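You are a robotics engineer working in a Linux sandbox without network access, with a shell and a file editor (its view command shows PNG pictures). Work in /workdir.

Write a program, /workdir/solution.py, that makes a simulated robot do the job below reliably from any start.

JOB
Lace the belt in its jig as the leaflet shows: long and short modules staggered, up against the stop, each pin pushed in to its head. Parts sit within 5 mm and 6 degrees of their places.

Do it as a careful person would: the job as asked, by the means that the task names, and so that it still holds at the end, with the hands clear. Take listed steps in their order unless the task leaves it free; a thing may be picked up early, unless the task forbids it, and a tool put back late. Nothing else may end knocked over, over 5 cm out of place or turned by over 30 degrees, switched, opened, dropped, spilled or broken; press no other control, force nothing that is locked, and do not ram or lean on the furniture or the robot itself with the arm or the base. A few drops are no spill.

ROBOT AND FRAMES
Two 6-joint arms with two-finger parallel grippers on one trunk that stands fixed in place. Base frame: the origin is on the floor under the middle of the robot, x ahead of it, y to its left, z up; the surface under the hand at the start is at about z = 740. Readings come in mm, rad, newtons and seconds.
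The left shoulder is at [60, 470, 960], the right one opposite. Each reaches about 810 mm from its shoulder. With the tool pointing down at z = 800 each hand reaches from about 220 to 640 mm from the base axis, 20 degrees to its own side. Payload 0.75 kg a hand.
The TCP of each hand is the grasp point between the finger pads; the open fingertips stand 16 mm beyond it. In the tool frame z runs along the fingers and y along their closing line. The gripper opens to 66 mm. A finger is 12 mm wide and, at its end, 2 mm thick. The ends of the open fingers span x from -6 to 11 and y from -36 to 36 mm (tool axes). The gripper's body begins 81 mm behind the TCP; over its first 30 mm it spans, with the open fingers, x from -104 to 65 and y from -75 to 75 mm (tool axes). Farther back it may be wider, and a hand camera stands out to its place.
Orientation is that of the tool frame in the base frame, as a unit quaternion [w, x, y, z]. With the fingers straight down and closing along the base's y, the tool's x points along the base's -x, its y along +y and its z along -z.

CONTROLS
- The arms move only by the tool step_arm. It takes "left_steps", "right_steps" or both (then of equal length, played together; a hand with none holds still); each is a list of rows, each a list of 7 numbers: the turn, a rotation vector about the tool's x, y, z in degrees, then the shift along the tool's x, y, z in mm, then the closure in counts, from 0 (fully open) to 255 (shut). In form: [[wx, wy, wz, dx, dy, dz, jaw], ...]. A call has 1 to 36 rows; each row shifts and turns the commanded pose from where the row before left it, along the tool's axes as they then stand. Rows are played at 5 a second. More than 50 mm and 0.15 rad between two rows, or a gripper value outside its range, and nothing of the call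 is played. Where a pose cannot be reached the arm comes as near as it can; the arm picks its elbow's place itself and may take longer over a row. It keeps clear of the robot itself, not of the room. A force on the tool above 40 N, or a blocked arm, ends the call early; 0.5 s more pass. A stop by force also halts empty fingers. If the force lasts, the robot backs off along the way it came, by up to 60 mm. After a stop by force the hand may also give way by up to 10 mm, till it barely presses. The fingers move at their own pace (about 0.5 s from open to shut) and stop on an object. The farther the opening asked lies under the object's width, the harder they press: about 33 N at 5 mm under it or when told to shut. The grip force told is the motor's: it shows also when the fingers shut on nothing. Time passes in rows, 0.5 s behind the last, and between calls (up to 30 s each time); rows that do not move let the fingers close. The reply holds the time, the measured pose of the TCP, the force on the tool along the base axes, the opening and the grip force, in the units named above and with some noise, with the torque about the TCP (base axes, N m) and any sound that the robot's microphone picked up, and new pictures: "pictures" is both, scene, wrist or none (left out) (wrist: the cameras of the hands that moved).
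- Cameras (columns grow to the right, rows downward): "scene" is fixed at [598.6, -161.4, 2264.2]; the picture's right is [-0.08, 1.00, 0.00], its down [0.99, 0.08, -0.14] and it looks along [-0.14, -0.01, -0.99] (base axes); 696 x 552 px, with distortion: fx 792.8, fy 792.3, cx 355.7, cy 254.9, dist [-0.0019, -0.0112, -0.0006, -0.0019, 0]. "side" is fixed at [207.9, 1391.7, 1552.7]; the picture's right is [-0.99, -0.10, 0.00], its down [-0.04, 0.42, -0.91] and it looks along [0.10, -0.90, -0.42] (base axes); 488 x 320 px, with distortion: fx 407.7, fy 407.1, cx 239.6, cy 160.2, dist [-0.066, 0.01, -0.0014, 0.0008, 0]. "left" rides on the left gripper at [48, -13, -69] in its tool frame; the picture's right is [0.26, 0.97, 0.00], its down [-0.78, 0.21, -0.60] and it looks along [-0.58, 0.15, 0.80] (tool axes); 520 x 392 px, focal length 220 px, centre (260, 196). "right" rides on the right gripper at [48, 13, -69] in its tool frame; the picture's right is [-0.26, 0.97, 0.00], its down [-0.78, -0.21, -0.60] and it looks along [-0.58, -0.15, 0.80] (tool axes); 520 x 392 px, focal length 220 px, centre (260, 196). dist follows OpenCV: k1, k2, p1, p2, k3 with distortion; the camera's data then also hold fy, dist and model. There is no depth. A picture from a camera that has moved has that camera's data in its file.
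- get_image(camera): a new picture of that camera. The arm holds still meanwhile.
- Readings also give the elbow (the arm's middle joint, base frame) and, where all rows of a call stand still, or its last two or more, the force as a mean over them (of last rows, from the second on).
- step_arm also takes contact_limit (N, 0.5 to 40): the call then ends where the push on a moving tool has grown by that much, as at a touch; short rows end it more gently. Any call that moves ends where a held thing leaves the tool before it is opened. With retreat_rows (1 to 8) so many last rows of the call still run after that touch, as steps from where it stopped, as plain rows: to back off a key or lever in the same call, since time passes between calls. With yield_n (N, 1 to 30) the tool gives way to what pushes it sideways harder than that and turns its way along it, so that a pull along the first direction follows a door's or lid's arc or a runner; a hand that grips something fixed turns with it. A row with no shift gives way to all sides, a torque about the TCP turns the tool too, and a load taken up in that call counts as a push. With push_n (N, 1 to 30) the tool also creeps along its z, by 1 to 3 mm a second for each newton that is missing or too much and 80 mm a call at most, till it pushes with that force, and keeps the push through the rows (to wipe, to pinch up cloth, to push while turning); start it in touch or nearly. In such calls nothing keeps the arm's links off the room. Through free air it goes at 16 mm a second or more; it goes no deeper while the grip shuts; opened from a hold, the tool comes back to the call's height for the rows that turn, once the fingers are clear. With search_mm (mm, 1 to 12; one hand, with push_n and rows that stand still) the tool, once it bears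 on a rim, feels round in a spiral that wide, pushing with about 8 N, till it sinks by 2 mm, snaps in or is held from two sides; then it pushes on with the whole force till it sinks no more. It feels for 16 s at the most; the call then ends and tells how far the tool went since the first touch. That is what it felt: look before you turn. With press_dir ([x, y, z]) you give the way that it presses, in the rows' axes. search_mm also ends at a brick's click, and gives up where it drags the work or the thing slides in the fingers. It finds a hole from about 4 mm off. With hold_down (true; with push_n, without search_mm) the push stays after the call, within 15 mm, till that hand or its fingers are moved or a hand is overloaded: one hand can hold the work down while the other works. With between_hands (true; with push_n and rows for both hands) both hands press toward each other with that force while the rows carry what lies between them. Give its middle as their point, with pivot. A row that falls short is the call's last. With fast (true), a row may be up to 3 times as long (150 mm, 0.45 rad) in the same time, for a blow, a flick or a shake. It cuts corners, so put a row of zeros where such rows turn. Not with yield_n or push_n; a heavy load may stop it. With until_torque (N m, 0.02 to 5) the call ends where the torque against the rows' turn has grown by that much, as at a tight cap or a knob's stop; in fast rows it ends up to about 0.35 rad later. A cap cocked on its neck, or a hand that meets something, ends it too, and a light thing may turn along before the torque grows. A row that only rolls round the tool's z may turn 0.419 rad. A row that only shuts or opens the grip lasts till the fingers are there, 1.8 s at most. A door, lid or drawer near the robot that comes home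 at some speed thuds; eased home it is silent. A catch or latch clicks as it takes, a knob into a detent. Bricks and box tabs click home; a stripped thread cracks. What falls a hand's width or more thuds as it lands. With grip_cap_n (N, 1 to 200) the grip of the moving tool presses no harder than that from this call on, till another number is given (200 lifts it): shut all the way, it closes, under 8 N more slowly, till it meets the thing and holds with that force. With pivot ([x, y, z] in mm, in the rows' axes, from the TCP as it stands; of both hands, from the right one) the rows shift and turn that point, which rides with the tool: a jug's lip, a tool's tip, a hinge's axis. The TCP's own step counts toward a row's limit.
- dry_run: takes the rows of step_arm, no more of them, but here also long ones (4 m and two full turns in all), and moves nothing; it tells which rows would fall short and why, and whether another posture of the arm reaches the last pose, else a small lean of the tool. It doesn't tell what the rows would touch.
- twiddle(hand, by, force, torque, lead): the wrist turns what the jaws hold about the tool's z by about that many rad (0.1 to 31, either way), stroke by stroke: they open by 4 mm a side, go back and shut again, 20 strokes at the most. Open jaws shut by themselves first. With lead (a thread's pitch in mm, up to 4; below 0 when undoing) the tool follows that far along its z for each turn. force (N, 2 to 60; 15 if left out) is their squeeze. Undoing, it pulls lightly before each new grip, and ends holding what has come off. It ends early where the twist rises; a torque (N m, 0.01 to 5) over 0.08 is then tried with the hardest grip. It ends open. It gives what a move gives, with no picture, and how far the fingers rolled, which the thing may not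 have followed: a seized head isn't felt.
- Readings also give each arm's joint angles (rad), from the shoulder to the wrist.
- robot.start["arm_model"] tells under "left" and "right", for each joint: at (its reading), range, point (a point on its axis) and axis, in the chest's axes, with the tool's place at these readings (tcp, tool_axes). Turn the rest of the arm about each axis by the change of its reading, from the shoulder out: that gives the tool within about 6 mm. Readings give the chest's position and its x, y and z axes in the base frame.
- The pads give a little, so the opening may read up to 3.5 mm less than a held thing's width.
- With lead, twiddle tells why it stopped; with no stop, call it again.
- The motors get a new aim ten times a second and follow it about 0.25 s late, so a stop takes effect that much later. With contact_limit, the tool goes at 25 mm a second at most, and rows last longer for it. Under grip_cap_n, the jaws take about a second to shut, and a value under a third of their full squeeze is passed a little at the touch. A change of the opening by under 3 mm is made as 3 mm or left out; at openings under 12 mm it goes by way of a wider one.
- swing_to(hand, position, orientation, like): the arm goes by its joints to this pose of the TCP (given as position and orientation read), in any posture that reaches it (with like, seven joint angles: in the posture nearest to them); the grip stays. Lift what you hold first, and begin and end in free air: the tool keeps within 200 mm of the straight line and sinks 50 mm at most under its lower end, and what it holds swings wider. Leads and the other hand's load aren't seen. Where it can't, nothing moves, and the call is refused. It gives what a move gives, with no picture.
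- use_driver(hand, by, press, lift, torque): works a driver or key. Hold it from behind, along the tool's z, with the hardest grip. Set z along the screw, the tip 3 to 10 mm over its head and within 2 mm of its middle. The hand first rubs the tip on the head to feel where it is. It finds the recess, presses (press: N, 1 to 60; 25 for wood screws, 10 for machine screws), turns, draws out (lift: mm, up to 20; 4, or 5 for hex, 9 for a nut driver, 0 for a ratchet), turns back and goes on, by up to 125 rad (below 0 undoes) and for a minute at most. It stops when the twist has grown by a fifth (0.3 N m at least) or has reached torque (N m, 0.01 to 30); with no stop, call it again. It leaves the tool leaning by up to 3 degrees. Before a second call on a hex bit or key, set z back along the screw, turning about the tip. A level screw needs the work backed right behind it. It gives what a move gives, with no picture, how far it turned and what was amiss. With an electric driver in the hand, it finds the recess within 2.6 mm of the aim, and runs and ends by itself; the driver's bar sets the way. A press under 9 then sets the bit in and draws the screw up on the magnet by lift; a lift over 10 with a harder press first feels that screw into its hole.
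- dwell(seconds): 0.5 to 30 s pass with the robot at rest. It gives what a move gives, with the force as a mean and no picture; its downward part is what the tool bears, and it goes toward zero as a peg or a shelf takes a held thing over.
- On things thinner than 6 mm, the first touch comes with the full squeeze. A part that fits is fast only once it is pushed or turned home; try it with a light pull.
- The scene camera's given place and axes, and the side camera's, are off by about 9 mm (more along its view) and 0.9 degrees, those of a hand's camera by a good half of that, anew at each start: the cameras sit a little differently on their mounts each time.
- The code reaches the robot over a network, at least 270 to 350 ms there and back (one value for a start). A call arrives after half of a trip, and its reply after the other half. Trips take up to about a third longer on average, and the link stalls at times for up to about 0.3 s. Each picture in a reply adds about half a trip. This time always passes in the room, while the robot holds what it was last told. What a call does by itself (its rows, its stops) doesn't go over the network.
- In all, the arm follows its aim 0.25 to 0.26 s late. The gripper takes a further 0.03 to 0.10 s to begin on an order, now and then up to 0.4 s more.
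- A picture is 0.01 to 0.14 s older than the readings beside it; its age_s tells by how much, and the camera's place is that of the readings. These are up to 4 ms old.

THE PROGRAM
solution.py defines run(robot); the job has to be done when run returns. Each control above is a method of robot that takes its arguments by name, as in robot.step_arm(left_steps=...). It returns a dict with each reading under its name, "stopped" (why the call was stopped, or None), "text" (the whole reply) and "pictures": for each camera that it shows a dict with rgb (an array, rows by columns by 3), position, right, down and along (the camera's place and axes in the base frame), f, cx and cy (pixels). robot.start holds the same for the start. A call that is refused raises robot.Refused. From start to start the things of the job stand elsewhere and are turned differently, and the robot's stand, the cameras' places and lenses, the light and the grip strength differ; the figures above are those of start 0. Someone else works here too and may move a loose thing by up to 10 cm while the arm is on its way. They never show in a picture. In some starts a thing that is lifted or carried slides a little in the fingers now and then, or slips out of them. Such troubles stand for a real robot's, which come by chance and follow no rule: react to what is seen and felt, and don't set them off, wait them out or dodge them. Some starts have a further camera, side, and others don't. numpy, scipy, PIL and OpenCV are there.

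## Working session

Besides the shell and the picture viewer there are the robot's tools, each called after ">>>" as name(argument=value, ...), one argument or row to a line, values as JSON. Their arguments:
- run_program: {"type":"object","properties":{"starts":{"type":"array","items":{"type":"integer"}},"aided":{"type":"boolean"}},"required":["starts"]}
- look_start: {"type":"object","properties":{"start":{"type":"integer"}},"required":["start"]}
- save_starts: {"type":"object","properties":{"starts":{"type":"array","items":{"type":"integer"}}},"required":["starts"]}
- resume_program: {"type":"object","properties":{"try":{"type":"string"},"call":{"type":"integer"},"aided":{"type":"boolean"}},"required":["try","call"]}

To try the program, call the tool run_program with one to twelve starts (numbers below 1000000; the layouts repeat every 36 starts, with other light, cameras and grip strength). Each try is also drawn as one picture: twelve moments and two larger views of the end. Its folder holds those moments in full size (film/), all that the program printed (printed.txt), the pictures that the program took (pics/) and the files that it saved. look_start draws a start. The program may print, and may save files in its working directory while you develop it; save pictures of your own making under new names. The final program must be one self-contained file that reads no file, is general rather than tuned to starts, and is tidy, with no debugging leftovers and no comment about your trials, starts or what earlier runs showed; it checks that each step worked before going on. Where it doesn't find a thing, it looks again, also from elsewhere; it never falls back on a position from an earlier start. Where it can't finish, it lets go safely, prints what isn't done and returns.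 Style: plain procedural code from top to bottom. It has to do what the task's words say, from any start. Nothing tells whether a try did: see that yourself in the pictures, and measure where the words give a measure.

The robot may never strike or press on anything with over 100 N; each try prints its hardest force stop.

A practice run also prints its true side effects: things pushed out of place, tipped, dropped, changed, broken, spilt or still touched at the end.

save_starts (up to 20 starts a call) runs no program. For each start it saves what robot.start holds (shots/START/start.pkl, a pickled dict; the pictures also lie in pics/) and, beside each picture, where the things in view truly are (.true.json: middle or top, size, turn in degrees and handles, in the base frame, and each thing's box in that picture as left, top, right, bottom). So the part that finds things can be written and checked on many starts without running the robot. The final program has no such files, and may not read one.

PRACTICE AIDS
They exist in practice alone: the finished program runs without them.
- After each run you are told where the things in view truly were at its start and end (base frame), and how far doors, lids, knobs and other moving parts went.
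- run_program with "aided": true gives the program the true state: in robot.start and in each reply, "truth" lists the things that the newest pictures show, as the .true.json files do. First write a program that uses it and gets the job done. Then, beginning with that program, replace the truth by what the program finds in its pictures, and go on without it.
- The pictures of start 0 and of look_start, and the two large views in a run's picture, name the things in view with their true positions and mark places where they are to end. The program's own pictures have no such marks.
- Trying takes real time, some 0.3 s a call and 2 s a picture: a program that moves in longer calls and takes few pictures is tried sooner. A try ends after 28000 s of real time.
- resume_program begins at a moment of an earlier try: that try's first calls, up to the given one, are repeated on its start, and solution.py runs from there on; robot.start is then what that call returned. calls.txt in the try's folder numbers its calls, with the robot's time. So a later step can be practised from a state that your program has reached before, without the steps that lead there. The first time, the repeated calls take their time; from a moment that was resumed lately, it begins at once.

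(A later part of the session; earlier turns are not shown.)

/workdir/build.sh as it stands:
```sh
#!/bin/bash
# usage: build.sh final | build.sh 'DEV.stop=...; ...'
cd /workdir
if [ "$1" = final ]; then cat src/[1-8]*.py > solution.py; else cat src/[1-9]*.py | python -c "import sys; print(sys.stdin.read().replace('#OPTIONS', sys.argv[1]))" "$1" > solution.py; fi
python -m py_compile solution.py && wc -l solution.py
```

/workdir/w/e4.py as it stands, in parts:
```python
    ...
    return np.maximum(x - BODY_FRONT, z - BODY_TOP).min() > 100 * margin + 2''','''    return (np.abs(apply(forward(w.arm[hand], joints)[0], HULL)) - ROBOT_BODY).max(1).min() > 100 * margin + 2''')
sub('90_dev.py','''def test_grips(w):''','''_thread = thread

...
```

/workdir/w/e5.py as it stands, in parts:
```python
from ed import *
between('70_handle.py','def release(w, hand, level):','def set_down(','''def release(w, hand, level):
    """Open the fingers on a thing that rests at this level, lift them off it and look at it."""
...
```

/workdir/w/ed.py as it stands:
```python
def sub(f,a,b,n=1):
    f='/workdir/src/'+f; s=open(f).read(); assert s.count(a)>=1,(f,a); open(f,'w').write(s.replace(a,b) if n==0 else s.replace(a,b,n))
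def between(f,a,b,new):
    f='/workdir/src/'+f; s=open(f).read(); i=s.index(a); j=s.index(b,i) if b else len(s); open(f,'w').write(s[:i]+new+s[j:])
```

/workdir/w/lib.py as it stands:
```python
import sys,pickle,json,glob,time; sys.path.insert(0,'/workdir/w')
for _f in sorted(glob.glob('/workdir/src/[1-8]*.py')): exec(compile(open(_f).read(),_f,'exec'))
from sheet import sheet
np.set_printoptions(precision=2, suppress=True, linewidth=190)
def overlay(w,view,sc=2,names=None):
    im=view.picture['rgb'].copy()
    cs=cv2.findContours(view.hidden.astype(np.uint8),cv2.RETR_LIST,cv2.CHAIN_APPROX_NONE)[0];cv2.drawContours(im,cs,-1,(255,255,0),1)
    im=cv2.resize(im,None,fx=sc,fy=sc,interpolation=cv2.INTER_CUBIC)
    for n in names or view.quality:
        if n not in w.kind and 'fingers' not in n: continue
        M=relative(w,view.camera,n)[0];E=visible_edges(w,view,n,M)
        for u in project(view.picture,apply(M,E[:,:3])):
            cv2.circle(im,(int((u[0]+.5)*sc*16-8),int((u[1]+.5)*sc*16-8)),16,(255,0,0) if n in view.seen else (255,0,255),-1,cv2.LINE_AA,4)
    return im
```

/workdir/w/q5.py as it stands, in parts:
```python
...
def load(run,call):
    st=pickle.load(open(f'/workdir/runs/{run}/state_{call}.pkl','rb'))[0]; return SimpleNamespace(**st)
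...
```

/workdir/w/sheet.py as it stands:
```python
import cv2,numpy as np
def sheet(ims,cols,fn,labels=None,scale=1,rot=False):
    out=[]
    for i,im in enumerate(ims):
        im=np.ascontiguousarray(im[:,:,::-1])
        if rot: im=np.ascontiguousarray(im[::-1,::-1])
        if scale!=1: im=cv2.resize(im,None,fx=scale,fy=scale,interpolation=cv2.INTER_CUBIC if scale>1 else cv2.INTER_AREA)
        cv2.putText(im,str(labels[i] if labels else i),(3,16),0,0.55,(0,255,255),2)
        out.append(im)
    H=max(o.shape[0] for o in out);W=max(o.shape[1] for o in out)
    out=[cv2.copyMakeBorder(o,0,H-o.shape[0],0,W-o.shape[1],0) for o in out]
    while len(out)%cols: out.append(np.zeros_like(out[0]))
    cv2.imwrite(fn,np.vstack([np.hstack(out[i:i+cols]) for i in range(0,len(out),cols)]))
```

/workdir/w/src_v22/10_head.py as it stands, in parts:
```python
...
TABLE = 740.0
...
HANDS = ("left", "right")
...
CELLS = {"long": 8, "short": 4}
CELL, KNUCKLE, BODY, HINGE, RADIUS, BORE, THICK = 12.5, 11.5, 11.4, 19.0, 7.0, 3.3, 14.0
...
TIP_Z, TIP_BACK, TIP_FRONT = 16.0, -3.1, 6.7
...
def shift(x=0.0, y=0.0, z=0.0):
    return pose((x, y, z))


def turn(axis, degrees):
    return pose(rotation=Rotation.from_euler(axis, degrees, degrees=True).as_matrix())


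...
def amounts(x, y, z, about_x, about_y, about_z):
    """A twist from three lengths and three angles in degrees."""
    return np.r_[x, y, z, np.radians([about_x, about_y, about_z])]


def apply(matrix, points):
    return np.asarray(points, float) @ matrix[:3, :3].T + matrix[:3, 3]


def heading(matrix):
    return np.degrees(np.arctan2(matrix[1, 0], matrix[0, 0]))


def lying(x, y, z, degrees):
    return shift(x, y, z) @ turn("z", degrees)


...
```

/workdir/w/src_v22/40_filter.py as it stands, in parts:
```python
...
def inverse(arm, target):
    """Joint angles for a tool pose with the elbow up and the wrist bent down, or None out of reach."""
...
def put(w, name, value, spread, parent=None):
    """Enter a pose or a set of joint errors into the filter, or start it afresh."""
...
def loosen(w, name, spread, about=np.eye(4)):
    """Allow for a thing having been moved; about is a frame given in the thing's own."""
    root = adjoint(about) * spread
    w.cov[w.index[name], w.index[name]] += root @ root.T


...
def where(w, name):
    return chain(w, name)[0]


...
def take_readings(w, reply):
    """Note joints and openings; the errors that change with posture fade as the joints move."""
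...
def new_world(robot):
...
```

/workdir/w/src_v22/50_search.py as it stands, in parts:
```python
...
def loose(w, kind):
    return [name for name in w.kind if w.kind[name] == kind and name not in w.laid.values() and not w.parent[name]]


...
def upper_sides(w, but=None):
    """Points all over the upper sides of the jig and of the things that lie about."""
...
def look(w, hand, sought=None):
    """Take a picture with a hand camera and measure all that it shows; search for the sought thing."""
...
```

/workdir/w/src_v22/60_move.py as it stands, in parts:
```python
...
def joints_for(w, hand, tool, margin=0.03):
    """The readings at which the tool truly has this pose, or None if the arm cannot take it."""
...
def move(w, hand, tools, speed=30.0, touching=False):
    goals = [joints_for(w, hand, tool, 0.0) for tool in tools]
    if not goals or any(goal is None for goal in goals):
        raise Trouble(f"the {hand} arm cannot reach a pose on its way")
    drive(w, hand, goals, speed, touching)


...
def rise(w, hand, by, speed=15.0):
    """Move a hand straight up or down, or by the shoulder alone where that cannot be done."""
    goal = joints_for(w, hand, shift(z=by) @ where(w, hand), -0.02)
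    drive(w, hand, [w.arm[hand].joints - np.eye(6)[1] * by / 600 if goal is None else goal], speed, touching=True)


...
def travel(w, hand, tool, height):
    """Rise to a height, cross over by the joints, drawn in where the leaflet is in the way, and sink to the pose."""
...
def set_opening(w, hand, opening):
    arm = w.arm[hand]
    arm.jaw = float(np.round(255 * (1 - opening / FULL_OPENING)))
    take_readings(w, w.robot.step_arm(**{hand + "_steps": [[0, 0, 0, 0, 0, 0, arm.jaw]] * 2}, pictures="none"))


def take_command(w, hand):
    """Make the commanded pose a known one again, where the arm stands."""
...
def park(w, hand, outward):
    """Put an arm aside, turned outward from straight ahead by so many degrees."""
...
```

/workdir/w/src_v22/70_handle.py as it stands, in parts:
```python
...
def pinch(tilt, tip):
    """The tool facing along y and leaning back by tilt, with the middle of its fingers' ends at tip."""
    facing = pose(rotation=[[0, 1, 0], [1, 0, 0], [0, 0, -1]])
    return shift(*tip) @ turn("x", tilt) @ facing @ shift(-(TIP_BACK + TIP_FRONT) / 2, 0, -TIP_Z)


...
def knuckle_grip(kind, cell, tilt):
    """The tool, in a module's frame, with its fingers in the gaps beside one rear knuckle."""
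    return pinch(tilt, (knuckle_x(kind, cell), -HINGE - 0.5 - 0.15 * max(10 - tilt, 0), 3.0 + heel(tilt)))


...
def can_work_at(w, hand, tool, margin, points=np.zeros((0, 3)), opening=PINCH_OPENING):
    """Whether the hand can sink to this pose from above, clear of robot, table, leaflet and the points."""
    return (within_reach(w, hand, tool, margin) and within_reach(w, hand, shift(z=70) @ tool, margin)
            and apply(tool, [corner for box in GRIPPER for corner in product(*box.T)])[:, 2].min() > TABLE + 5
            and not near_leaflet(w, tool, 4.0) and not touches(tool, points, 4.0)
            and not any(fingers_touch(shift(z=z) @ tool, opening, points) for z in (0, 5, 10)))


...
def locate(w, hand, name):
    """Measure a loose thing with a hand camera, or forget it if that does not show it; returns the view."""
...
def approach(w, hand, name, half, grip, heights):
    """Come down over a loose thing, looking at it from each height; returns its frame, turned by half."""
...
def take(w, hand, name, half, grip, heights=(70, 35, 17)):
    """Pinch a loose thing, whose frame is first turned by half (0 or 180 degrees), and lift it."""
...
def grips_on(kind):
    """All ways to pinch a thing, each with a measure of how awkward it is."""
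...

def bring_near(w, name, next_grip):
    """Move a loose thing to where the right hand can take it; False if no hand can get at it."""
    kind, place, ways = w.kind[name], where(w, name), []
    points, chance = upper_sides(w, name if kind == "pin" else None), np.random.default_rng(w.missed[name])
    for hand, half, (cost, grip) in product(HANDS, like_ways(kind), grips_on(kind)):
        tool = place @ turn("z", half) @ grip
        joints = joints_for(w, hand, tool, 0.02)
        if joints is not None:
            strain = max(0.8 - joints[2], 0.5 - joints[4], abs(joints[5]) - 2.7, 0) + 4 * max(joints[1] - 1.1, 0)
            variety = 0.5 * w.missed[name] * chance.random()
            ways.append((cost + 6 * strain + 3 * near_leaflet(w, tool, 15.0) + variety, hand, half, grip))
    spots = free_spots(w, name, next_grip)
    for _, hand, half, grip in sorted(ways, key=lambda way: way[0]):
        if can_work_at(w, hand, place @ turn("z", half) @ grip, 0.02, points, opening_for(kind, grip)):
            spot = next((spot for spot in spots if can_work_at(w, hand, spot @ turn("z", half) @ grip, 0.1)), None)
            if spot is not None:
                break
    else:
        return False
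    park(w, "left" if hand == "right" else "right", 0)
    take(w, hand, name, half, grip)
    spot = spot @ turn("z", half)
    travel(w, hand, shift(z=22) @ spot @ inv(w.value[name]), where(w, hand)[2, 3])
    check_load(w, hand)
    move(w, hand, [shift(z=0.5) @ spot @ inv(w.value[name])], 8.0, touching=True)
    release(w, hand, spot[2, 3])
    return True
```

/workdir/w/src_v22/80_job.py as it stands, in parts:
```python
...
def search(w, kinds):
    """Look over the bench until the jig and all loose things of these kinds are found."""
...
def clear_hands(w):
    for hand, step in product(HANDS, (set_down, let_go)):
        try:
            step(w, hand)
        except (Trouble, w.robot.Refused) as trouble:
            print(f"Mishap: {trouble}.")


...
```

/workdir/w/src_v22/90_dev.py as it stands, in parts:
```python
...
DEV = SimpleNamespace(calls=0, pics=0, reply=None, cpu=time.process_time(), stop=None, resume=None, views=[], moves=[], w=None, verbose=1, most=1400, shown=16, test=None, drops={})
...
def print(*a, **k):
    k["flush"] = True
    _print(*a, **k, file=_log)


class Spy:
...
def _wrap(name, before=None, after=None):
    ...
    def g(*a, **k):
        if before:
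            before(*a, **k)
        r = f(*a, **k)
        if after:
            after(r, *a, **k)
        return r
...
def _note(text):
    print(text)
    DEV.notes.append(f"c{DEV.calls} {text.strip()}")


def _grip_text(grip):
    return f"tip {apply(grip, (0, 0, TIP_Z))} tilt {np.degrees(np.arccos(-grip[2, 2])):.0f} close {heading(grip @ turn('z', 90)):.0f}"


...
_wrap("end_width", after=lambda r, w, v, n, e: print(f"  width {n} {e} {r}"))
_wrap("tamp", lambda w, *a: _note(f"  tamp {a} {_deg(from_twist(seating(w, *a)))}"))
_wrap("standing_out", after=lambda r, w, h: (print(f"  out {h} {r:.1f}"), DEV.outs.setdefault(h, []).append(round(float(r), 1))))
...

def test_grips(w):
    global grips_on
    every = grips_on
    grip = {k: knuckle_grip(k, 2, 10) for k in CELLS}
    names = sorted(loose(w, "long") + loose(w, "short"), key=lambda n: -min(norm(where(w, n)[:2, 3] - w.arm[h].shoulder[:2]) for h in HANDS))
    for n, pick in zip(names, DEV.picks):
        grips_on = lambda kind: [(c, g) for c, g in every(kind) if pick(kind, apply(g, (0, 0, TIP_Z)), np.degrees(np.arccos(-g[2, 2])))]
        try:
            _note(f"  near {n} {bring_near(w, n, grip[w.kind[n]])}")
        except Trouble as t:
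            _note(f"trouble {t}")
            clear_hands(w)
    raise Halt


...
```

```bash
cd /workdir && cat > w/r1.py <<'E'
exec(open('/workdir/w/lib.py').read())
st=pickle.load(open('/workdir/shots/304/start.pkl','rb'))
w=new_world(SimpleNamespace(start=st))
for h in HANDS: print(h,w.arm[h].shoulder,w.arm[h].limits.T)
place=lying(669,48,740,22)
from collections import Counter
for hand in HANDS:
  c=Counter()
  for half,(cost,grip) in product((0,180),grips_on('short')):
    tool=place@turn('z',half)@grip
    j=inverse(w.arm[hand],tool)
    if j is None: c['far']+=1; continue
    if joints_for(w,hand,tool,0.02) is None: c['lim']+=1; print(hand,half,j, apply(grip,(0,0,TIP_Z))); continue
    ok=can_work_at(w,hand,tool,0.02)
    c[ok]+=1
    print(hand,half,'OK',ok,j,apply(grip,(0,0,TIP_Z)),joints_for(w,hand,shift(z=70)@tool,0.02) is not None)
  print(c)
E
python w/r1.py; grep -h -o '"name": "[^"]*"' shots/304/pics/000_scene.true.json | sort | uniq -c; python - <<'E'
import json,glob,numpy as np
# farthest module from the nearer shoulder, per layout
out=[]
for s in range(36):
    pts=[]
    for f in glob.glob(f'/workdir/shots/{s}/pics/*.true.json'):
        d=json.load(open(f)); d=d if isinstance(d,list) else d.get('things',d)
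        for t in d:
            if 'module' in t['name']: pts.append(tuple(t['centre'][:2]))
    pts=np.array(sorted(set(pts)))
    d=np.minimum(np.hypot(pts[:,0]-60,pts[:,1]-470),np.hypot(pts[:,0]-60,pts[:,1]+470))
    out.append(np.sort(d)[::-1][:3].round())
print(np.array(out).T.astype(int))
E
```

```text
left [ 60.1 470.  960.2] [[-3.05 -1.82  0.03 -3.05 -1.83 -3.05]
 [ 3.05  1.22  3.11  3.05  2.2   3.05]]
right [  60.1 -470.   960.2] [[-3.05 -1.82  0.03 -3.05 -1.83 -3.05]
 [ 3.05  1.22  3.11  3.05  2.2   3.05]]
left 180 [0.55 1.32 0.43 0.23 0.81 2.74] [  6.25 -20.97   4.78]
left 180 [0.51 1.34 0.45 0.34 0.7  2.62] [-18.75 -20.86   5.03]
left 180 [0.5  1.28 0.57 0.51 0.71 2.34] [  6.25 -20.86   5.03]
left 180 [0.54 1.21 0.71 0.37 0.56 2.59] [  6.25 -20.86   5.03]
Counter({'far': 236, 'lim': 4})
Counter({'far': 240})
      1 "name": "belt leaflet"
      4 "name": "hinge pin"
      5 "name": "long belt module"
      5 "name": "short belt module"
[[692 658 676 693 655 683 635 666 703 655 694 686 646 685 716 686 690 655
  695 695 660 679 669 668 661 679 696 664 649 698 652 672 637 700 648 671]
 [616 620 666 653 648 621 623 575 588 640 598 610 598 652 671 604 604 604
  605 690 624 641 634 594 638 579 628 616 632 615 620 639 618 636 644 613]
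 [567 535 600 608 570 582 612 567 578 626 590 609 560 592 634 595 562 572
  603 648 582 600 589 559 587 574 622 594 599 591 587 567 611 581 592 604]]
```

```bash
cd /workdir && cat > w/r2.py <<'E'
import glob,re,numpy as np
seen={}
num=r'-?\d+\.?\d*'
for f in sorted(glob.glob('/workdir/runs/*/log.txt')):
    run=f.split('/')[-2]; st=int(run.split('start')[1].split('_')[0]) if 'start' in run else -1
    L=open(f).read().splitlines(); last=None; slip=False
    for i,l in enumerate(L):
        m=re.match(r'  take (\w+) (\w+ \d) \[([^\]]*)\] (-?\d+)',l)
        if m: last=(m[2],np.array(m[3].split(),float),i,m[1])
        m=re.match(r'  spot (\w+ \d) True \[([^\]]*)\]',l)
        if m and last and last[0]==m[1] and i-last[2]<5:
            p=np.array(m[2].split(),float)[:3]; d=p[:2]-last[1][:2]
            if np.hypot(*d)>22 and st not in seen and not any('held thing left' in x or 'DROP' in x for x in L[max(0,last[2]-12):i]):
                r=lambda q:min(np.hypot(q[0]-60,q[1]-470),np.hypot(q[0]-60,q[1]+470))
                seen[st]=1; print(run,m[1],last[1][:2].round(),p[:2].round(),round(np.hypot(*d)),round(r(last[1])),round(r(p)))
E
python w/r2.py
cat > w/r3.py <<'E'
exec(open('/workdir/w/lib.py').read())
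st=pickle.load(open('/workdir/shots/304/start.pkl','rb'))
w=new_world(SimpleNamespace(start=st))
sh=w.arm['left'].shoulder
for kind in CELLS:
  G=grips_on(kind);res=[]
  for ang in range(0,180,10):
    lo,hi=680,800
    while hi-lo>2:
        d=(lo+hi)/2
        place=lying(sh[0],sh[1],740,-35)@lying(d,0,0,ang)
        ok=any(can_work_at(w,'left',place@turn('z',h)@g,0.02) for h in (0,180) for c,g in G[::-1][:len(G)//2])
        lo,hi=(d,hi) if ok else (lo,d)
    res.append(round(lo))
  print(kind,res)
E
python w/r3.py
```

```text
021_start19 long 2 [259. -20.] [316.  12.] 66 492 525
021_start3 long 3 [255. 239.] [240. 149.] 91 303 368
021_start7 long 5 [367. 120.] [348.  67.] 57 466 495
026_start1 long 3 [386. 108.] [395. 194.] 87 487 434
028_start10 long 5 [601.  -8.] [599. -31.] 23 712 696
028_start102 long 4 [ 469. -214.] [ 470. -189.] 25 482 497
028_start110 long 3 [298.   8.] [247.  10.] 50 520 497
028_start12 long 1 [238. 124.] [250.  28.] 97 390 481
028_start6 long 5 [ 523. -132.] [ 517. -157.] 25 573 554
029_start15 long 5 [270. -10.] [244.  53.] 68 506 455
029_start17 short 1 [ 610. -117.] [704. -95.] 96 654 745
029_start18 long 4 [294.   3.] [230. -23.] 69 522 478
038_start26 short 5 [480.  -2.] [426.  28.] 61 629 574
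041_start23 long 5 [376. -37.] [418.  45.] 93 536 556
041_start28 long 1 [378. 114.] [312. 155.] 78 477 404
041_start31 long 1 [279.  16.] [329.  94.] 93 504 462
042_start216 long 3 [460. -75.] [364. -85.] 97 562 490
042_start219 long 3 [610. 223.] [686. 244.] 79 603 666
045_start227 long 1 [561. 262.] [493. 238.] 72 543 492
045_start55 short 3 [240.  60.] [267. 107.] 54 447 418
050_start237 short 2 [513.  17.] [546.  22.] 33 641 661
050_start238 short 4 [429. -71.] [360. -31.] 79 543 532
050_start241 long 2 [263. -38.] [239. -52.] 28 477 455
050_start242 short 2 [273.  24.] [227. -16.] 61 494 484
050_start244 long 5 [256.  23.] [230.  66.] 51 488 438
long [768, 766, 762, 749, 738, 749, 755, 751, 748, 742, 749, 755, 761, 759, 748, 759, 768, 768]
short [742, 742, 740, 729, 716, 732, 742, 742, 742, 742, 744, 748, 748, 740, 727, 738, 746, 744]
```

```bash
cd /workdir/w && cat ed.py && python - <<'E'
from ed import *
sub('70_handle.py','''def bring_near(w, name, next_grip):
''','''def drag(w, name, goal):
    """Draw a module some way toward a goal with the shut fingers on its back; False if they cannot get there."""
    place, points = where(w, name), upper_sides(w, name)
    way = np.r_[(goal - place)[:2, 3], 0.0]
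    pulls = [shift(*way * far / max(norm(way), 60.0)) @ shift(z=-1.0) for far in range(0, 61, 10)]
    for inset, roll, tilt, hand in product((0, 6, 11), (0, 90, -90), (20, 35, 45, 53), HANDS):
        x, y, _ = place[:3, 3] - w.arm[hand].shoulder
        back = lying(*place[:3, 3], np.degrees(np.arctan2(-x, y))) @ shift(0, -inset, THICK)
        tool = back @ turn("x", tilt) @ turn("z", roll) @ pinch(0, (0, 0, 0))
        if all(can_work_at(w, hand, pull @ tool, 0.005, points, 0.0) for pull in pulls[::3]):
            break
    else:
        return False
    park(w, "left" if hand == "right" else "right", 0)
    set_opening(w, hand, 0.0)
    grip = inv(place) @ tool
    tool = approach(w, hand, name, 0, grip, (70, 35)) @ grip
    move(w, hand, [shift(z=10) @ tool, *[pull @ tool for pull in pulls]], 6.0, touching=True)
    put(w, name, shift(*pulls[-1][:2, 3]) @ where(w, name), amounts(20, 20, 0.1, 0.1, 0.1, 20))
    rise(w, hand, 60)
    locate(w, hand, name)
    return True


def bring_near(w, name, next_grip):
''')
sub('70_handle.py','''    else:
        return False
    park(w, "left" if hand == "right" else "right", 0)
    take(''','''    else:
        return kind in CELLS and bool(spots) and drag(w, name, spots[0])
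    park(w, "left" if hand == "right" else "right", 0)
    take(''')
sub('90_dev.py','''_wrap("tamp",''','''def _truth_near(w, at):
    truth = w.robot.get_image(camera="scene").get("truth") or []
    return [(t["centre"], t["yaw"], t["tilt"]) for t in truth if "module" in t["name"] and norm(np.subtract(t["centre"][:2], at[:2])) < 45]


_wrap("drag", lambda w, n, g: setattr(DEV, "was", (where(w, n), g)), lambda r, w, n, g: _note(f"  drag {n} {r} {DEV.was[0][:2, 3]} {heading(DEV.was[0]):.0f} to {g[:2, 3]}: {where(w, n)[:3, 3]} {heading(where(w, n)):.0f}"))
_wrap("approach", lambda w, hand, name, half, grip, *a: print(f"  approach {hand} {name} {_grip_text(grip)}"))
_wrap("tamp",''')
E
cd .. && ./build.sh 'DEV.shown=12; DEV.verbose=2'
```

```text
def sub(f,a,b,n=1):
    f='/workdir/src/'+f; s=open(f).read(); assert s.count(a)>=1,(f,a); open(f,'w').write(s.replace(a,b) if n==0 else s.replace(a,b,n))
def between(f,a,b,new):
    f='/workdir/src/'+f; s=open(f).read(); i=s.index(a); j=s.index(b,i) if b else len(s); open(f,'w').write(s[:i]+new+s[j:])
2036 solution.py
```

>>> run_program(
  starts=[304],
  aided=true,
)

```text
start 304: the program ran to its end; ended at 1643 s after 700 calls; force stops 0; side effects: none; picture: runs/053_start304/film.png
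truly, at the start (base frame, mm): long belt module middle [280.0, 147.0, 747.0], turned -92.0 degrees; short belt module middle [265.0, 30.0, 747.0], turned -81.0 degrees; long belt module middle [261.0, -78.0, 747.0], turned -87.0 degrees; short belt module middle [358.0, 140.0, 747.0], turned -100.0 degrees; hinge pin middle [412.0, -629.0, 759.0], turned -103.0 degrees; long belt module middle [371.0, 33.0, 747.0], turned -100.0 degrees; short belt module middle [373.0, -123.0, 747.0], turned 150.0 degrees; hinge pin middle [449.0, -638.0, 759.0], turned -103.0 degrees; long belt module middle [478.0, 155.0, 747.0], turned 1.0 degrees; short belt module middle [498.0, 54.0, 747.0], turned -64.0 degrees; hinge pin middle [486.0, -647.0, 759.0], turned -103.0 degrees; long belt module middle [480.0, -96.0, 747.0], turned 102.0 degrees; short belt module middle [621.0, 69.0, 747.0], turned 27.0 degrees; hinge pin middle [523.0, -655.0, 759.0], turned -103.0 degrees; belt leaflet middle [662.0, -268.0, 873.0], turned -92.0 degrees
truly, at the end (base frame, mm): long belt module middle [390.0, -299.0, 765.0], turned 90.0 degrees; short belt module middle [467.0, -224.0, 765.0], turned 90.0 degrees; long belt module middle [504.0, -249.0, 765.0], turned 90.0 degrees; short belt module middle [428.0, -324.0, 765.0], turned -91.0 degrees; hinge pin middle [409.0, -277.0, 764.0], turned -90.0 degrees; long belt module middle [429.0, -249.0, 765.0], turned -90.0 degrees; short belt module middle [504.0, -324.0, 765.0], turned -90.0 degrees; hinge pin middle [448.0, -276.0, 764.0], turned -90.0 degrees; long belt module middle [352.0, -249.0, 765.0], turned -90.0 degrees; short belt module middle [390.0, -224.0, 765.0], turned -90.0 degrees; hinge pin middle [486.0, -276.0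, 764.0], turned -90.0 degrees; long belt module middle [467.0, -299.0, 765.0], turned 90.0 degrees; short belt module middle [353.0, -324.0, 765.0], turned 91.0 degrees; hinge pin middle [371.0, -276.0, 764.0], turned -89.0 degrees; pin rest middle [469.0, -639.0, 750.0], turned -103.0 degrees; belt leaflet middle [662.0, -268.0, 873.0], turned -92.0 degrees
NOTES
  0
OUTS {0: [106.2, 50.2, 3.8, 5.0, 3.6], 1: [104.0, 47.8, 3.4, 3.6], 2: [107.0, 50.4, 3.6, 4.4], 3: [105.2, 49.8, 3.2, 3.6]}
END calls 700 pics 169 real 828s cpu 85s laid 10 laced 4 zero [  6.9   1.9  -4.1   8.7 -16.7  10.8] [-17.9  -9.   12.3  34.3   8.4  -4.8]
```

```bash
cd /workdir && grep "==" runs/053_start304/log.txt | tail -9; cat >> /tmp/x.py <<'E'
E
cd w && python - <<'E'
from ed import *
sub('90_dev.py','''def test_grips(w):''','''def rejoin(w):
    take_readings(w, w.robot.get_image(camera="scene"))
    for hand in HANDS:
        set_opening(w, hand, 20.0)
        take_command(w, hand)
    for name in w.laid.values():
        loosen(w, name, amounts(1.5, 1.5, 0, 0, 0, 1))
    search(w, ["short"])


def test_grips(w):''')
E
```

```text
== lay (4, 1) call 556 t=0 cpu=73
== pin (3,) call 613 t=0 cpu=79
== lay (4, 0) call 613 t=0 cpu=79
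== lay (4, 1) call 613 t=0 cpu=79
== pin (0,) call 674 t=0 cpu=82
== pin (1,) call 684 t=0 cpu=83
== pin (2,) call 687 t=0 cpu=84
== pin (3,) call 690 t=0 cpu=84
== close () call 693 t=0 cpu=84
```

```bash
cd /workdir && cp runs/053_start304/state_556.pkl w/s.pkl && ./build.sh 'DEV.shown=12; DEV.verbose=2; DEV.resume="/workdir/w/s.pkl"; DEV.test=rejoin; DEV.stop=("pin",3)'
```

```text
2046 solution.py
```

>>> resume_program(
  try="051_start304",
  call=623,
  aided=true,
)

```text
start 304: the program ran to its end; ended at 1461 s after 1 calls; force stops 0; side effects: none; picture: runs/054_start304/film.png
truly, at the start (base frame, mm): long belt module middle [280.0, 147.0, 747.0], turned -92.0 degrees; short belt module middle [265.0, 30.0, 747.0], turned -81.0 degrees; long belt module middle [261.0, -78.0, 747.0], turned -87.0 degrees; short belt module middle [358.0, 140.0, 747.0], turned -100.0 degrees; hinge pin middle [412.0, -629.0, 759.0], turned -103.0 degrees; long belt module middle [371.0, 33.0, 747.0], turned -100.0 degrees; short belt module middle [373.0, -123.0, 747.0], turned 150.0 degrees; hinge pin middle [449.0, -638.0, 759.0], turned -103.0 degrees; long belt module middle [478.0, 155.0, 747.0], turned 1.0 degrees; short belt module middle [498.0, 54.0, 747.0], turned -64.0 degrees; hinge pin middle [486.0, -647.0, 759.0], turned -103.0 degrees; long belt module middle [480.0, -96.0, 747.0], turned 102.0 degrees; short belt module middle [621.0, 69.0, 747.0], turned 27.0 degrees; hinge pin middle [523.0, -655.0, 759.0], turned -103.0 degrees; belt leaflet middle [662.0, -268.0, 873.0], turned -92.0 degrees
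truly, at the end (base frame, mm): long belt module middle [392.0, -299.0, 765.0], turned 90.0 degrees; short belt module middle [467.0, -224.0, 765.0], turned 90.0 degrees; long belt module middle [504.0, -249.0, 765.0], turned 90.0 degrees; short belt module middle [429.0, -324.0, 765.0], turned -90.0 degrees; hinge pin middle [411.0, -276.0, 764.0], turned -90.0 degrees; long belt module middle [429.0, -249.0, 765.0], turned -90.0 degrees; short belt module middle [504.0, -324.0, 765.0], turned -90.0 degrees; hinge pin middle [448.0, -276.0, 764.0], turned -90.0 degrees; long belt module middle [354.0, -249.0, 765.0], turned -90.0 degrees; short belt module middle [392.0, -224.0, 765.0], turned 90.0 degrees; hinge pin middle [485.0, -277.0, 764.0], turned -90.0 degrees; long belt module middle [467.0, -299.0, 765.0], turned 90.0 degrees; short belt module middle [669.0, 48.0, 747.0], turned 22.0 degrees; hinge pin middle [523.0, -655.0, 759.0], turned -103.0 degrees
CRASH ^^^^
  File "solution.py", line 1787, in run
    persist(w, *steps[0][1:])
    ~~~~~~~^^^^^^^^^^^^^^^^^^
  File "solution.py", line 1761, in persist
    return step(w, *arguments)
  File "solution.py", line 1957, in get_bearings
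    test(w)
    ~~~~^^^
  File "solution.py", line 1996, in rejoin
    take_readings(w, w.robot.get_image(camera="scene"))
    ~~~~~~~~~~~~~^^^^^^^^^^^^^^^^^^^^^^^^^^^^^^^^^^^^^^
  File "solution.py", line 534, in take_readings
    joints = np.array(reply[hand + "_joint angles"])[JOINTS]
                      ~~~~~^^^^^^^^^^^^^^^^^^^^^^^^
KeyError: 'left_joint angles'

NOTES
  0
OUTS {}
END calls 557 pics 135 real 1s cpu 1s laid 9 laced 3 zero [  6.9   1.9  -3.8   8.4 -17.3  11.5] [-18.5  -8.8  12.3  34.5   8.   -4.7]
```

```bash
cd /workdir && sed -i 's/take_readings(w, w.robot.get_image(camera="scene"))/take_readings(w, w.robot.dwell(seconds=0.5))/' src/90_dev.py && ./build.sh 'DEV.shown=12; DEV.verbose=2; DEV.resume="/workdir/w/s.pkl"; DEV.test=rejoin; DEV.stop=("pin",3)'
```

```text
2046 solution.py
```

>>> resume_program(
  try="051_start304",
  call=623,
  aided=true,
)

```text
start 304: the program ran to its end; ended at 1740 s after 112 calls; force stops 0; side effects: none; picture: runs/055_start304/film.png
truly, at the start (base frame, mm): long belt module middle [280.0, 147.0, 747.0], turned -92.0 degrees; short belt module middle [265.0, 30.0, 747.0], turned -81.0 degrees; long belt module middle [261.0, -78.0, 747.0], turned -87.0 degrees; short belt module middle [358.0, 140.0, 747.0], turned -100.0 degrees; hinge pin middle [412.0, -629.0, 759.0], turned -103.0 degrees; long belt module middle [371.0, 33.0, 747.0], turned -100.0 degrees; short belt module middle [373.0, -123.0, 747.0], turned 150.0 degrees; hinge pin middle [449.0, -638.0, 759.0], turned -103.0 degrees; long belt module middle [478.0, 155.0, 747.0], turned 1.0 degrees; short belt module middle [498.0, 54.0, 747.0], turned -64.0 degrees; hinge pin middle [486.0, -647.0, 759.0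], turned -103.0 degrees; long belt module middle [480.0, -96.0, 747.0], turned 102.0 degrees; short belt module middle [621.0, 69.0, 747.0], turned 27.0 degrees; hinge pin middle [523.0, -655.0, 759.0], turned -103.0 degrees; belt leaflet middle [662.0, -268.0, 873.0], turned -92.0 degrees
truly, at the end (base frame, mm): long belt module middle [392.0, -299.0, 765.0], turned 90.0 degrees; short belt module middle [467.0, -224.0, 765.0], turned 90.0 degrees; long belt module middle [504.0, -249.0, 765.0], turned 90.0 degrees; short belt module middle [429.0, -324.0, 765.0], turned -90.0 degrees; long belt module middle [429.0, -249.0, 765.0], turned -90.0 degrees; short belt module middle [504.0, -324.0, 765.0], turned -90.0 degrees; long belt module middle [354.0, -249.0, 765.0], turned -90.0 degrees; short belt module middle [392.0, -224.0, 765.0], turned 90.0 degrees; long belt module middle [467.0, -299.0, 765.0], turned 90.0 degrees; short belt module middle [354.0, -324.0, 765.0], turned 90.0 degrees; hinge pin middle [523.0, -655.0, 759.0], turned -103.0 degrees; belt leaflet middle [662.0, -268.0, 873.0], turned -92.0 degrees; pin rest middle [468.0, -639.0, 750.0], turned -103.0 degrees
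NOTES
  c574 drag short 4 True [ 664.9   51.1] -158 to [ 500. -100.]: [ 657.    40.8  740. ] -157
  c580 MISHAP the left arm cannot reach a pose on its way
  c592 drag short 4 True [ 657.6   40.1] -157 to [ 500. -100.]: [ 650.4   34.6  740. ] -156
  c601 drag short 4 True [ 650.4   34.6] -156 to [ 500. -100.]: [ 642.7   26.3  740. ] -156
  c635 MISHAP SLIP [None, 'short 4'] z [782]
  5
OUTS {}
END calls 668 pics 163 real 169s cpu 33s laid 10 laced 3 zero [  6.5   2.   -3.7   8.5 -16.9  11.3] [-18.   -8.6  11.9  34.2   8.5  -5.1]
```

```bash
cd /workdir && sed -n 1,75p runs/055_start304/log.txt | cut -c1-200
```

```text
  search ['short'] missing [0] {'short 4': [665.0, 51.0]}
== lay (4, 0) call 562 t=0 cpu=4
   belt 0L[-1.1  0.5 -0.1] 0R[-1.4  0.5  0.2] 1L[-1.2  0.8  0.1] 1R[-1.6  1.   0. ] 2L[-1.3  1.7 -0.1] 2R[-1.8  1.6 -0.2] 3L[-0.7  2.2 -0. ] 3R[-1.2  2.2 -0. ] 4L[-0.7  2.8  0. ]
== lay (4, 1) call 562 t=0 cpu=4
    drive c564 way [391.6  -1.1   0.5  -0.4  -0.3  -0.1] miss [-4.3 -7.4  8.  -1.8 -5.2 -5.1] F [-0.2, -0.6, 0.5]
  approach left short 4 tip [ 4.8 -4.  14. ] tilt 45 close 123
    drive c567 way [ 326.9  290.9 -335.7   -2.  -149.8 -391.4] miss [ 0.4  3.2 -6.6 -1.2 11.6 -0.7] F [-0.8, -0.1, -0.9]
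  look 136 c569 l locate/approach short 4 at [ 667.2   51.3  740. ] -157.3 slope -0.0 o=0.0 | s4=100
    drive c570 way [ -1.2  66.9 -16.9 -17.7 -58.9  23.8] miss [-0.8 -2.3 -0.1 -2.7  0.8  1.8] F [1.1, -0.6, -0.1]
  look 137 c571 l locate/approach short 4 at [ 667.5   51.2  740. ] -157.3 slope -0.0 o=0.0 | s4=100
    drive c572 way [ 17.4  -6.   12.5 -37.   -3.   47.4] miss [-0.2  4.7 -3.5  8.7  3.6 -3.7] F [0.0, -0.4, 1.0]
    drive c573 way [   0.  -118.5   27.1   43.2   89.4  -47. ] miss [-0.1  6.3 -1.9  1.   6.5 -0.2] F [-0.5, -0.5, -0.3]
  spot short 4 True [ 657.    40.8  740.    -0.     0.  -156.5]
  look 138 c574 l locate/drag short 4 at [ 657.    40.8  740. ] -156.5 slope 0.0 o=0.0 | s4=98
  drag short 4 True [ 664.9   51.1] -158 to [ 500. -100.]: [ 657.    40.8  740. ] -157
  approach left short 4 tip [  1.5   0.9  14. ] tilt 45 close 121
    drive c576 way [   0.   184.5 -219.5   -6.1  -86.1    0. ] miss [-1.2  0.1 -3.1  2.6  8.3 -0.4] F [-2.9, 2.7, -0.5]
  look 139 c578 l locate/approach short 4 at [ 657.5   39.4  740. ] -156.5 slope 0.0 o=0.0 | s4=100
    drive c579 way [  3.4  67.5 -11.8 -10.6 -61.3   8.2] miss [ -0.6   8.1 -19.7  -9.2  12.    5.6] F [1.8, -1.2, 0.8]
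  look 140 c580 l locate/approach short 4 at [ 657.6   40.1  740. ] -156.6 slope 0.0 o=0.0 | s4=100
Mishap: the left arm cannot reach a pose on its way.
    drive c582 way [  0.  -48.2   2.1   1.7  46.   -1.9] miss [ 0.1  2.5  6.7 -0.9 -7.2  0.8] F [2.4, -0.7, -0.5]
== lay (4, 1) call 582 t=1532.6 cpu=14
  approach left short 4 tip [ 4.6 -4.2 14. ] tilt 45 close 121
    drive c584 way [ -2.4 -53.1  90.8  13.2 -43.3 -10.1] miss [ 2.1 -4.2 11.2 -3.  -5.3  5.6] F [0.0, 0.3, -0.2]
  look 141 c586 l locate/approach short 4 at [ 657.5   40.5  740. ] -156.5 slope 0.0 o=0.0 | s4=100
    drive c587 way [ -2.4  63.   -7.7  -0.1 -57.9  -4.3] miss [ -2.1  -0.8  -3.1  10.5   6.6 -12.2] F [1.1, -1.1, -0.2]
  look 142 c588 l locate/approach short 4 at [ 657.6   40.4  740. ] -156.6 slope 0.0 o=0.0 | s4=100
    drive c590 way [ 17.5  -5.7  12.  -38.   -3.   48.5] miss [ 0.8 -0.3  6.   6.1 -5.7  3.6] F [1.0, -1.6, -1.0]
    drive c591 way [   0.  -118.4   26.    43.2   90.7  -46.7] miss [-0.1  6.7 -2.3  0.7  0.1  3.1] F [1.9, -1.6, -1.1]
  spot short 4 True [ 650.4   34.6  740.    -0.     0.  -156. ]
  look 143 c592 l locate/drag short 4 at [ 650.4   34.6  740. ] -156.0 slope 0.0 o=0.0 | s4=98
  drag short 4 True [ 657.6   40.1] -157 to [ 500. -100.]: [ 650.4   34.6  740. ] -156
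  approach left short 4 tip [  1.6   0.9  14. ] tilt 45 close 120
    drive c594 way [   0.   183.  -216.5   -6.2  -87.5    0. ] miss [ 0.2  4.6 -6.8  0.9  8.5  2.5] F [-2.8, 1.4, -0.1]
  look 144 c596 l locate/approach short 4 at [ 651.3   34.   740. ] -156.1 slope 0.0 o=0.0 | s4=100
    drive c597 way [ -0.6  63.3  -7.    2.3 -62.8  -8.4] miss [-0.2 -0.1  1.1 -6.8  6.9  8.5] F [0.1, 0.2, 0.8]
  look 145 c598 l locate/approach short 4 at [ 651.3   34.3  740. ] -156.1 slope -0.0 o=0.0 | s4=100
    drive c599 way [ 17.3  -5.5  11.5 -34.9  -3.   45.1] miss [-1.2 -0.7  4.2  3.2 -1.9 -4.2] F [-0.4, -0.6, -0.1]
    drive c600 way [   0.  -117.9   27.1   36.5   89.4  -39.9] miss [ 0.4 -2.   8.1 -4.7  0.3  2.1] F [-1.5, 2.3, 0.1]
  spot short 4 True [ 642.7   26.3  740.    -0.     0.  -156. ]
  look 146 c601 l locate/drag short 4 at [ 642.7   26.3  740. ] -156.0 slope 0.0 o=0.0 | s4=100
  drag short 4 True [ 650.4   34.6] -156 to [ 500. -100.]: [ 642.7   26.3  740. ] -156
  take left short 4 [ 642.7   26.3  740. ] -156 half 0 tip [  6.2 -20.9   5. ] tilt 41 close 10
  approach left short 4 tip [  6.2 -20.9   5. ] tilt 41 close 10
    drive c604 way [-0.   4.4  1.1  2.9 -5.  -3.7] miss [ -0.8  -3.7  14.    7.8  -2.1 -12.4] F [-2.7, 0.7, -0.4]
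  look 147 c606 l locate/approach short 4 at [ 643.7   27.4  740. ] -155.8 slope 0.0 o=20.0 | s4=98
    drive c607 way [ -0.8  64.5 -12.   28.1 -55.9 -27.4] miss [-0.7  2.4 -4.4  2.5  4.4 -0.1] F [2.3, -1.6, -0.7]
  look 148 c608 l locate/approach short 4 at [ 644.    27.6  740. ] -155.9 slope 0.0 o=20.0 | s4=98
    drive c609 way [ -0.5  34.5  -7.5  17.4 -25.6 -23.1] miss [-0.9 -4.3  5.5 -4.1 -2.5 -3.5] F [0.4, 0.8, 0.0]
  look 149 c610 l locate/approach short 4 at [ 643.9   27.8  740. ] -156.0 slope 0.0 o=20.0 | s4=97
    settle 0 calls worst 0.98
    drive c611 way [  0.4  40.8 -19.7  24.2 -16.3 -18.2] miss [-0.5  2.8 -4.2 -5.8  2.3  4.1] F [-1.2, 0.7, 0.3]
    settle 0 calls worst 0.63
    drive c613 way [ -0.  -66.4  15.9 -32.2  45.   39.6] miss [ 0.3  3.4  3.7  0.4 -7.6  1.5] F [4.0, -2.0, -1.1]
  look 150 c614 l check_load/take short 4 in jig [-224.2  119.9   25.5    0.5   -0.2  -55.4] hand [14.7 -6.6 33.6] o=10.4 | s4=97
    drive c615 way [ -0.   40.4  -6.8  21.  -25.2 -30.6] miss [ 4.3 -3.6 -0.8 -1.5  6.9 -3.7] F [-0.1, -0.2, 0.3]
  look 151 c616 l check_load/bring_near short 4 in jig [-114.   -52.4    6.2   -0.1    0.1  -91.3] hand [14.6 -6.6 33.7] o=10.4 | s4=96
    drive c617 way [ -4.2  47.9 -12.9  23.8 -29.5 -27. ] miss [ 1.7  1.2 -2.5 -8.2  0.1 10.3] F [-0.3, 1.2, -0.3]
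    drive c619 way [  0.  -46.5   9.  -23.4  28.1  34.1] miss [ 0.3  3.3  6.1  3.2 -9.2 -0.4] F [1.7, -1.5, -0.9]
  look 152 c620 l locate/release short 4 at [479.9 -80.3 740. ] -179.9 slope 0.0 o=19.4 | s4=98 jig=100
    drive c622 way [-241.6 -176.3  216.5 -106.4   27.9 -339.4] miss [ 0.7 -3.7 -1.3  1.1 -1.8  3.7] F [-0.1, 0.9, -0.8]
  take right short 4 [479.9 -80.3 740. ] -180 half 0 tip [  6.2 -22.5   3.1] tilt 2 close 0
  approach right short 4 tip [  6.2 -22.5   3.1] tilt 2 close 0
    drive c625 way [ 198.7  296.  -390.4   -6.1  102.7 -193.1] miss [ 7.7  6.2 -2.1  0.5  0.8  0.1] F [-2.5, -2.1, -0.9]
  look 153 c627 r locate/approach short 4 at [479.  -79.5 740. ] 180.0 slope -0.0 o=19.6 | s4=98
    drive c628 way [ -4.3  30.9  50.1   1.5 -88.7   6.3] miss [ 1.2  4.2 -8.1 -1.5  8.4 -0.5] F [-3.4, -2.0, 0.9]
  look 154 c629 r locate/approach short 4 at [478.6 -79.4 740. ] 180.0 slope -0.0 o=19.6 | s4=100
    drive c630 way [ -0.2  19.5  22.    0.5 -46.8   2.4] miss [-0.2 -0.3  1.6  1.2  2.4  3. ] F [-1.1, -1.2, -0.4]
  look 155 c631 r locate/approach short 4 at [478.4 -79.5 740. ] 180.0 slope -0.0 o=19.6 | s4=98
    settle 0 calls worst 0.70
    drive c632 way [  0.5  25.6   4.8  -2.3 -36.5  -1.8] miss [ 2.8 -4.4  0.7 -1.9  0.9  1.6] F [1.6, 0.9, -1.1]
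    drive c633 way [ 0.   4.1  0.  -5.6 -1.2  2.7] miss [ 0.2  3.6 -1.9 -2.5 -2.9  3.7] F [0.4, 0.9, 0.5]
    settle 1 calls worst 0.96
  !! call 635 step_arm stopped: stopped in row 6 (right hand): the held thing left the tool; the commanded pose is now the measured one
```

```bash
cd /workdir/w && python - <<'E'
from ed import *
between('70_handle.py','def drag(w, name, goal):','def bring_near','''def drag(w, name, goal):
    """Draw a module some way toward a goal with the shut fingers on its back; False if they cannot get there."""
    place, points = where(w, name), upper_sides(w, name)
    way = (goal - place)[:2, 3] / max(norm((goal - place)[:2, 3]), 60.0)
    pulls = [shift(*way * far, -min(1 + far / 2, 6)) for far in (0, 5, 10, 20, 30, 40, 50, 60)]
    for margin, inset, roll, tilt, hand in product((0.02, 0.003), (0, 6, 11), (0, 90, -90), (20, 35, 45, 53), HANDS):
        x, y, _ = place[:3, 3] - w.arm[hand].shoulder
        back = lying(*place[:3, 3], np.degrees(np.arctan2(-x, y))) @ shift(0, -inset, THICK)
        tool = back @ turn("x", tilt) @ turn("z", roll) @ pinch(0, (0, 0, 0))
        if all(can_work_at(w, hand, pull @ tool, margin, points, 0.0) for pull in pulls):
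            break
    else:
        return False
    park(w, "left" if hand == "right" else "right", 0)
    set_opening(w, hand, 0.0)
    grip = inv(place) @ tool
    tool = approach(w, hand, name, 0, grip, (70, 35)) @ grip
    move(w, hand, [shift(z=10) @ tool, *[pull @ tool for pull in pulls]], 6.0, touching=True)
    put(w, name, shift(*pulls[-1][:2, 3]) @ where(w, name), amounts(20, 20, 0.1, 0.1, 0.1, 20))
    rise(w, hand, 60)
    locate(w, hand, name)
    return True


''')
sub('90_dev.py','''def test_grips(w):''','''def test_far(w):
    """Shove the farthest modules outward to DEV.fars, then let bring_near get them back."""
    names = sorted(loose(w, "long") + loose(w, "short"), key=lambda n: -min(norm(where(w, n)[:2, 3] - w.arm[h].shoulder[:2]) for h in HANDS))
    for n, far in zip(names, DEV.fars):
        shoulder = min((w.arm[h].shoulder for h in HANDS), key=lambda s: norm(where(w, n)[:2, 3] - s[:2]))
        hand = "left" if shoulder[1] > 0 else "right"
        try:
            park(w, "left" if hand == "right" else "right", 0)
            set_opening(w, hand, 0.0)
            x, y, _ = where(w, n)[:3, 3] - shoulder
            frame = lying(*shoulder[:2], TABLE, np.degrees(np.arctan2(-x, y)))
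            at = norm((x, y))
            back = 30 if w.kind[n] == "short" else 55
            travel(w, hand, frame @ pinch(30, (0, at - back - 8, 50)), TABLE + 100)
            take_command(w, hand)
            look(w, hand, n)
            ys = np.linspace(at - back - 8, far - 27, 8)
            move(w, hand, [frame @ pinch(30, (0, ys[0], 8))] + [frame @ pinch(np.interp(y, (660, 700), (30, 42)), (0, y, 8)) for y in ys], 8.0, touching=True)
            put(w, n, frame @ shift(0, far) @ inv(frame @ shift(0, at)) @ where(w, n), amounts(20, 20, 0.1, 0.1, 0.1, 20))
            rise(w, hand, 60)
            locate(w, hand, n)
            _note(f"  shoved {n} to {norm(where(w, n)[:2, 3] - shoulder[:2]):.0f} {where(w, n)[:2, 3]} {heading(where(w, n)):.0f}")
            global grips_on
            every, grips_on = grips_on, lambda kind: []
            try:
                _note(f"  near {n} {bring_near(w, n, knuckle_grip(w.kind[n], 2, 10))}")
            finally:
                grips_on = every
        except Trouble as t:
            _note(f"trouble {t}")
            clear_hands(w)
    raise Halt


def test_grips(w):''')
sub('90_dev.py','''{heading(where(w, n)):.0f}"))
_wrap("approach"''','''{heading(where(w, n)):.0f} by {norm(where(w, n)[:2, 3] - DEV.was[0][:2, 3]):.0f}"))
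_wrap("approach"''')
E
cd .. && ./build.sh 'DEV.shown=12; DEV.verbose=2; DEV.test=test_far; DEV.fars=(750,740,730)'
```

```text
2080 solution.py
```

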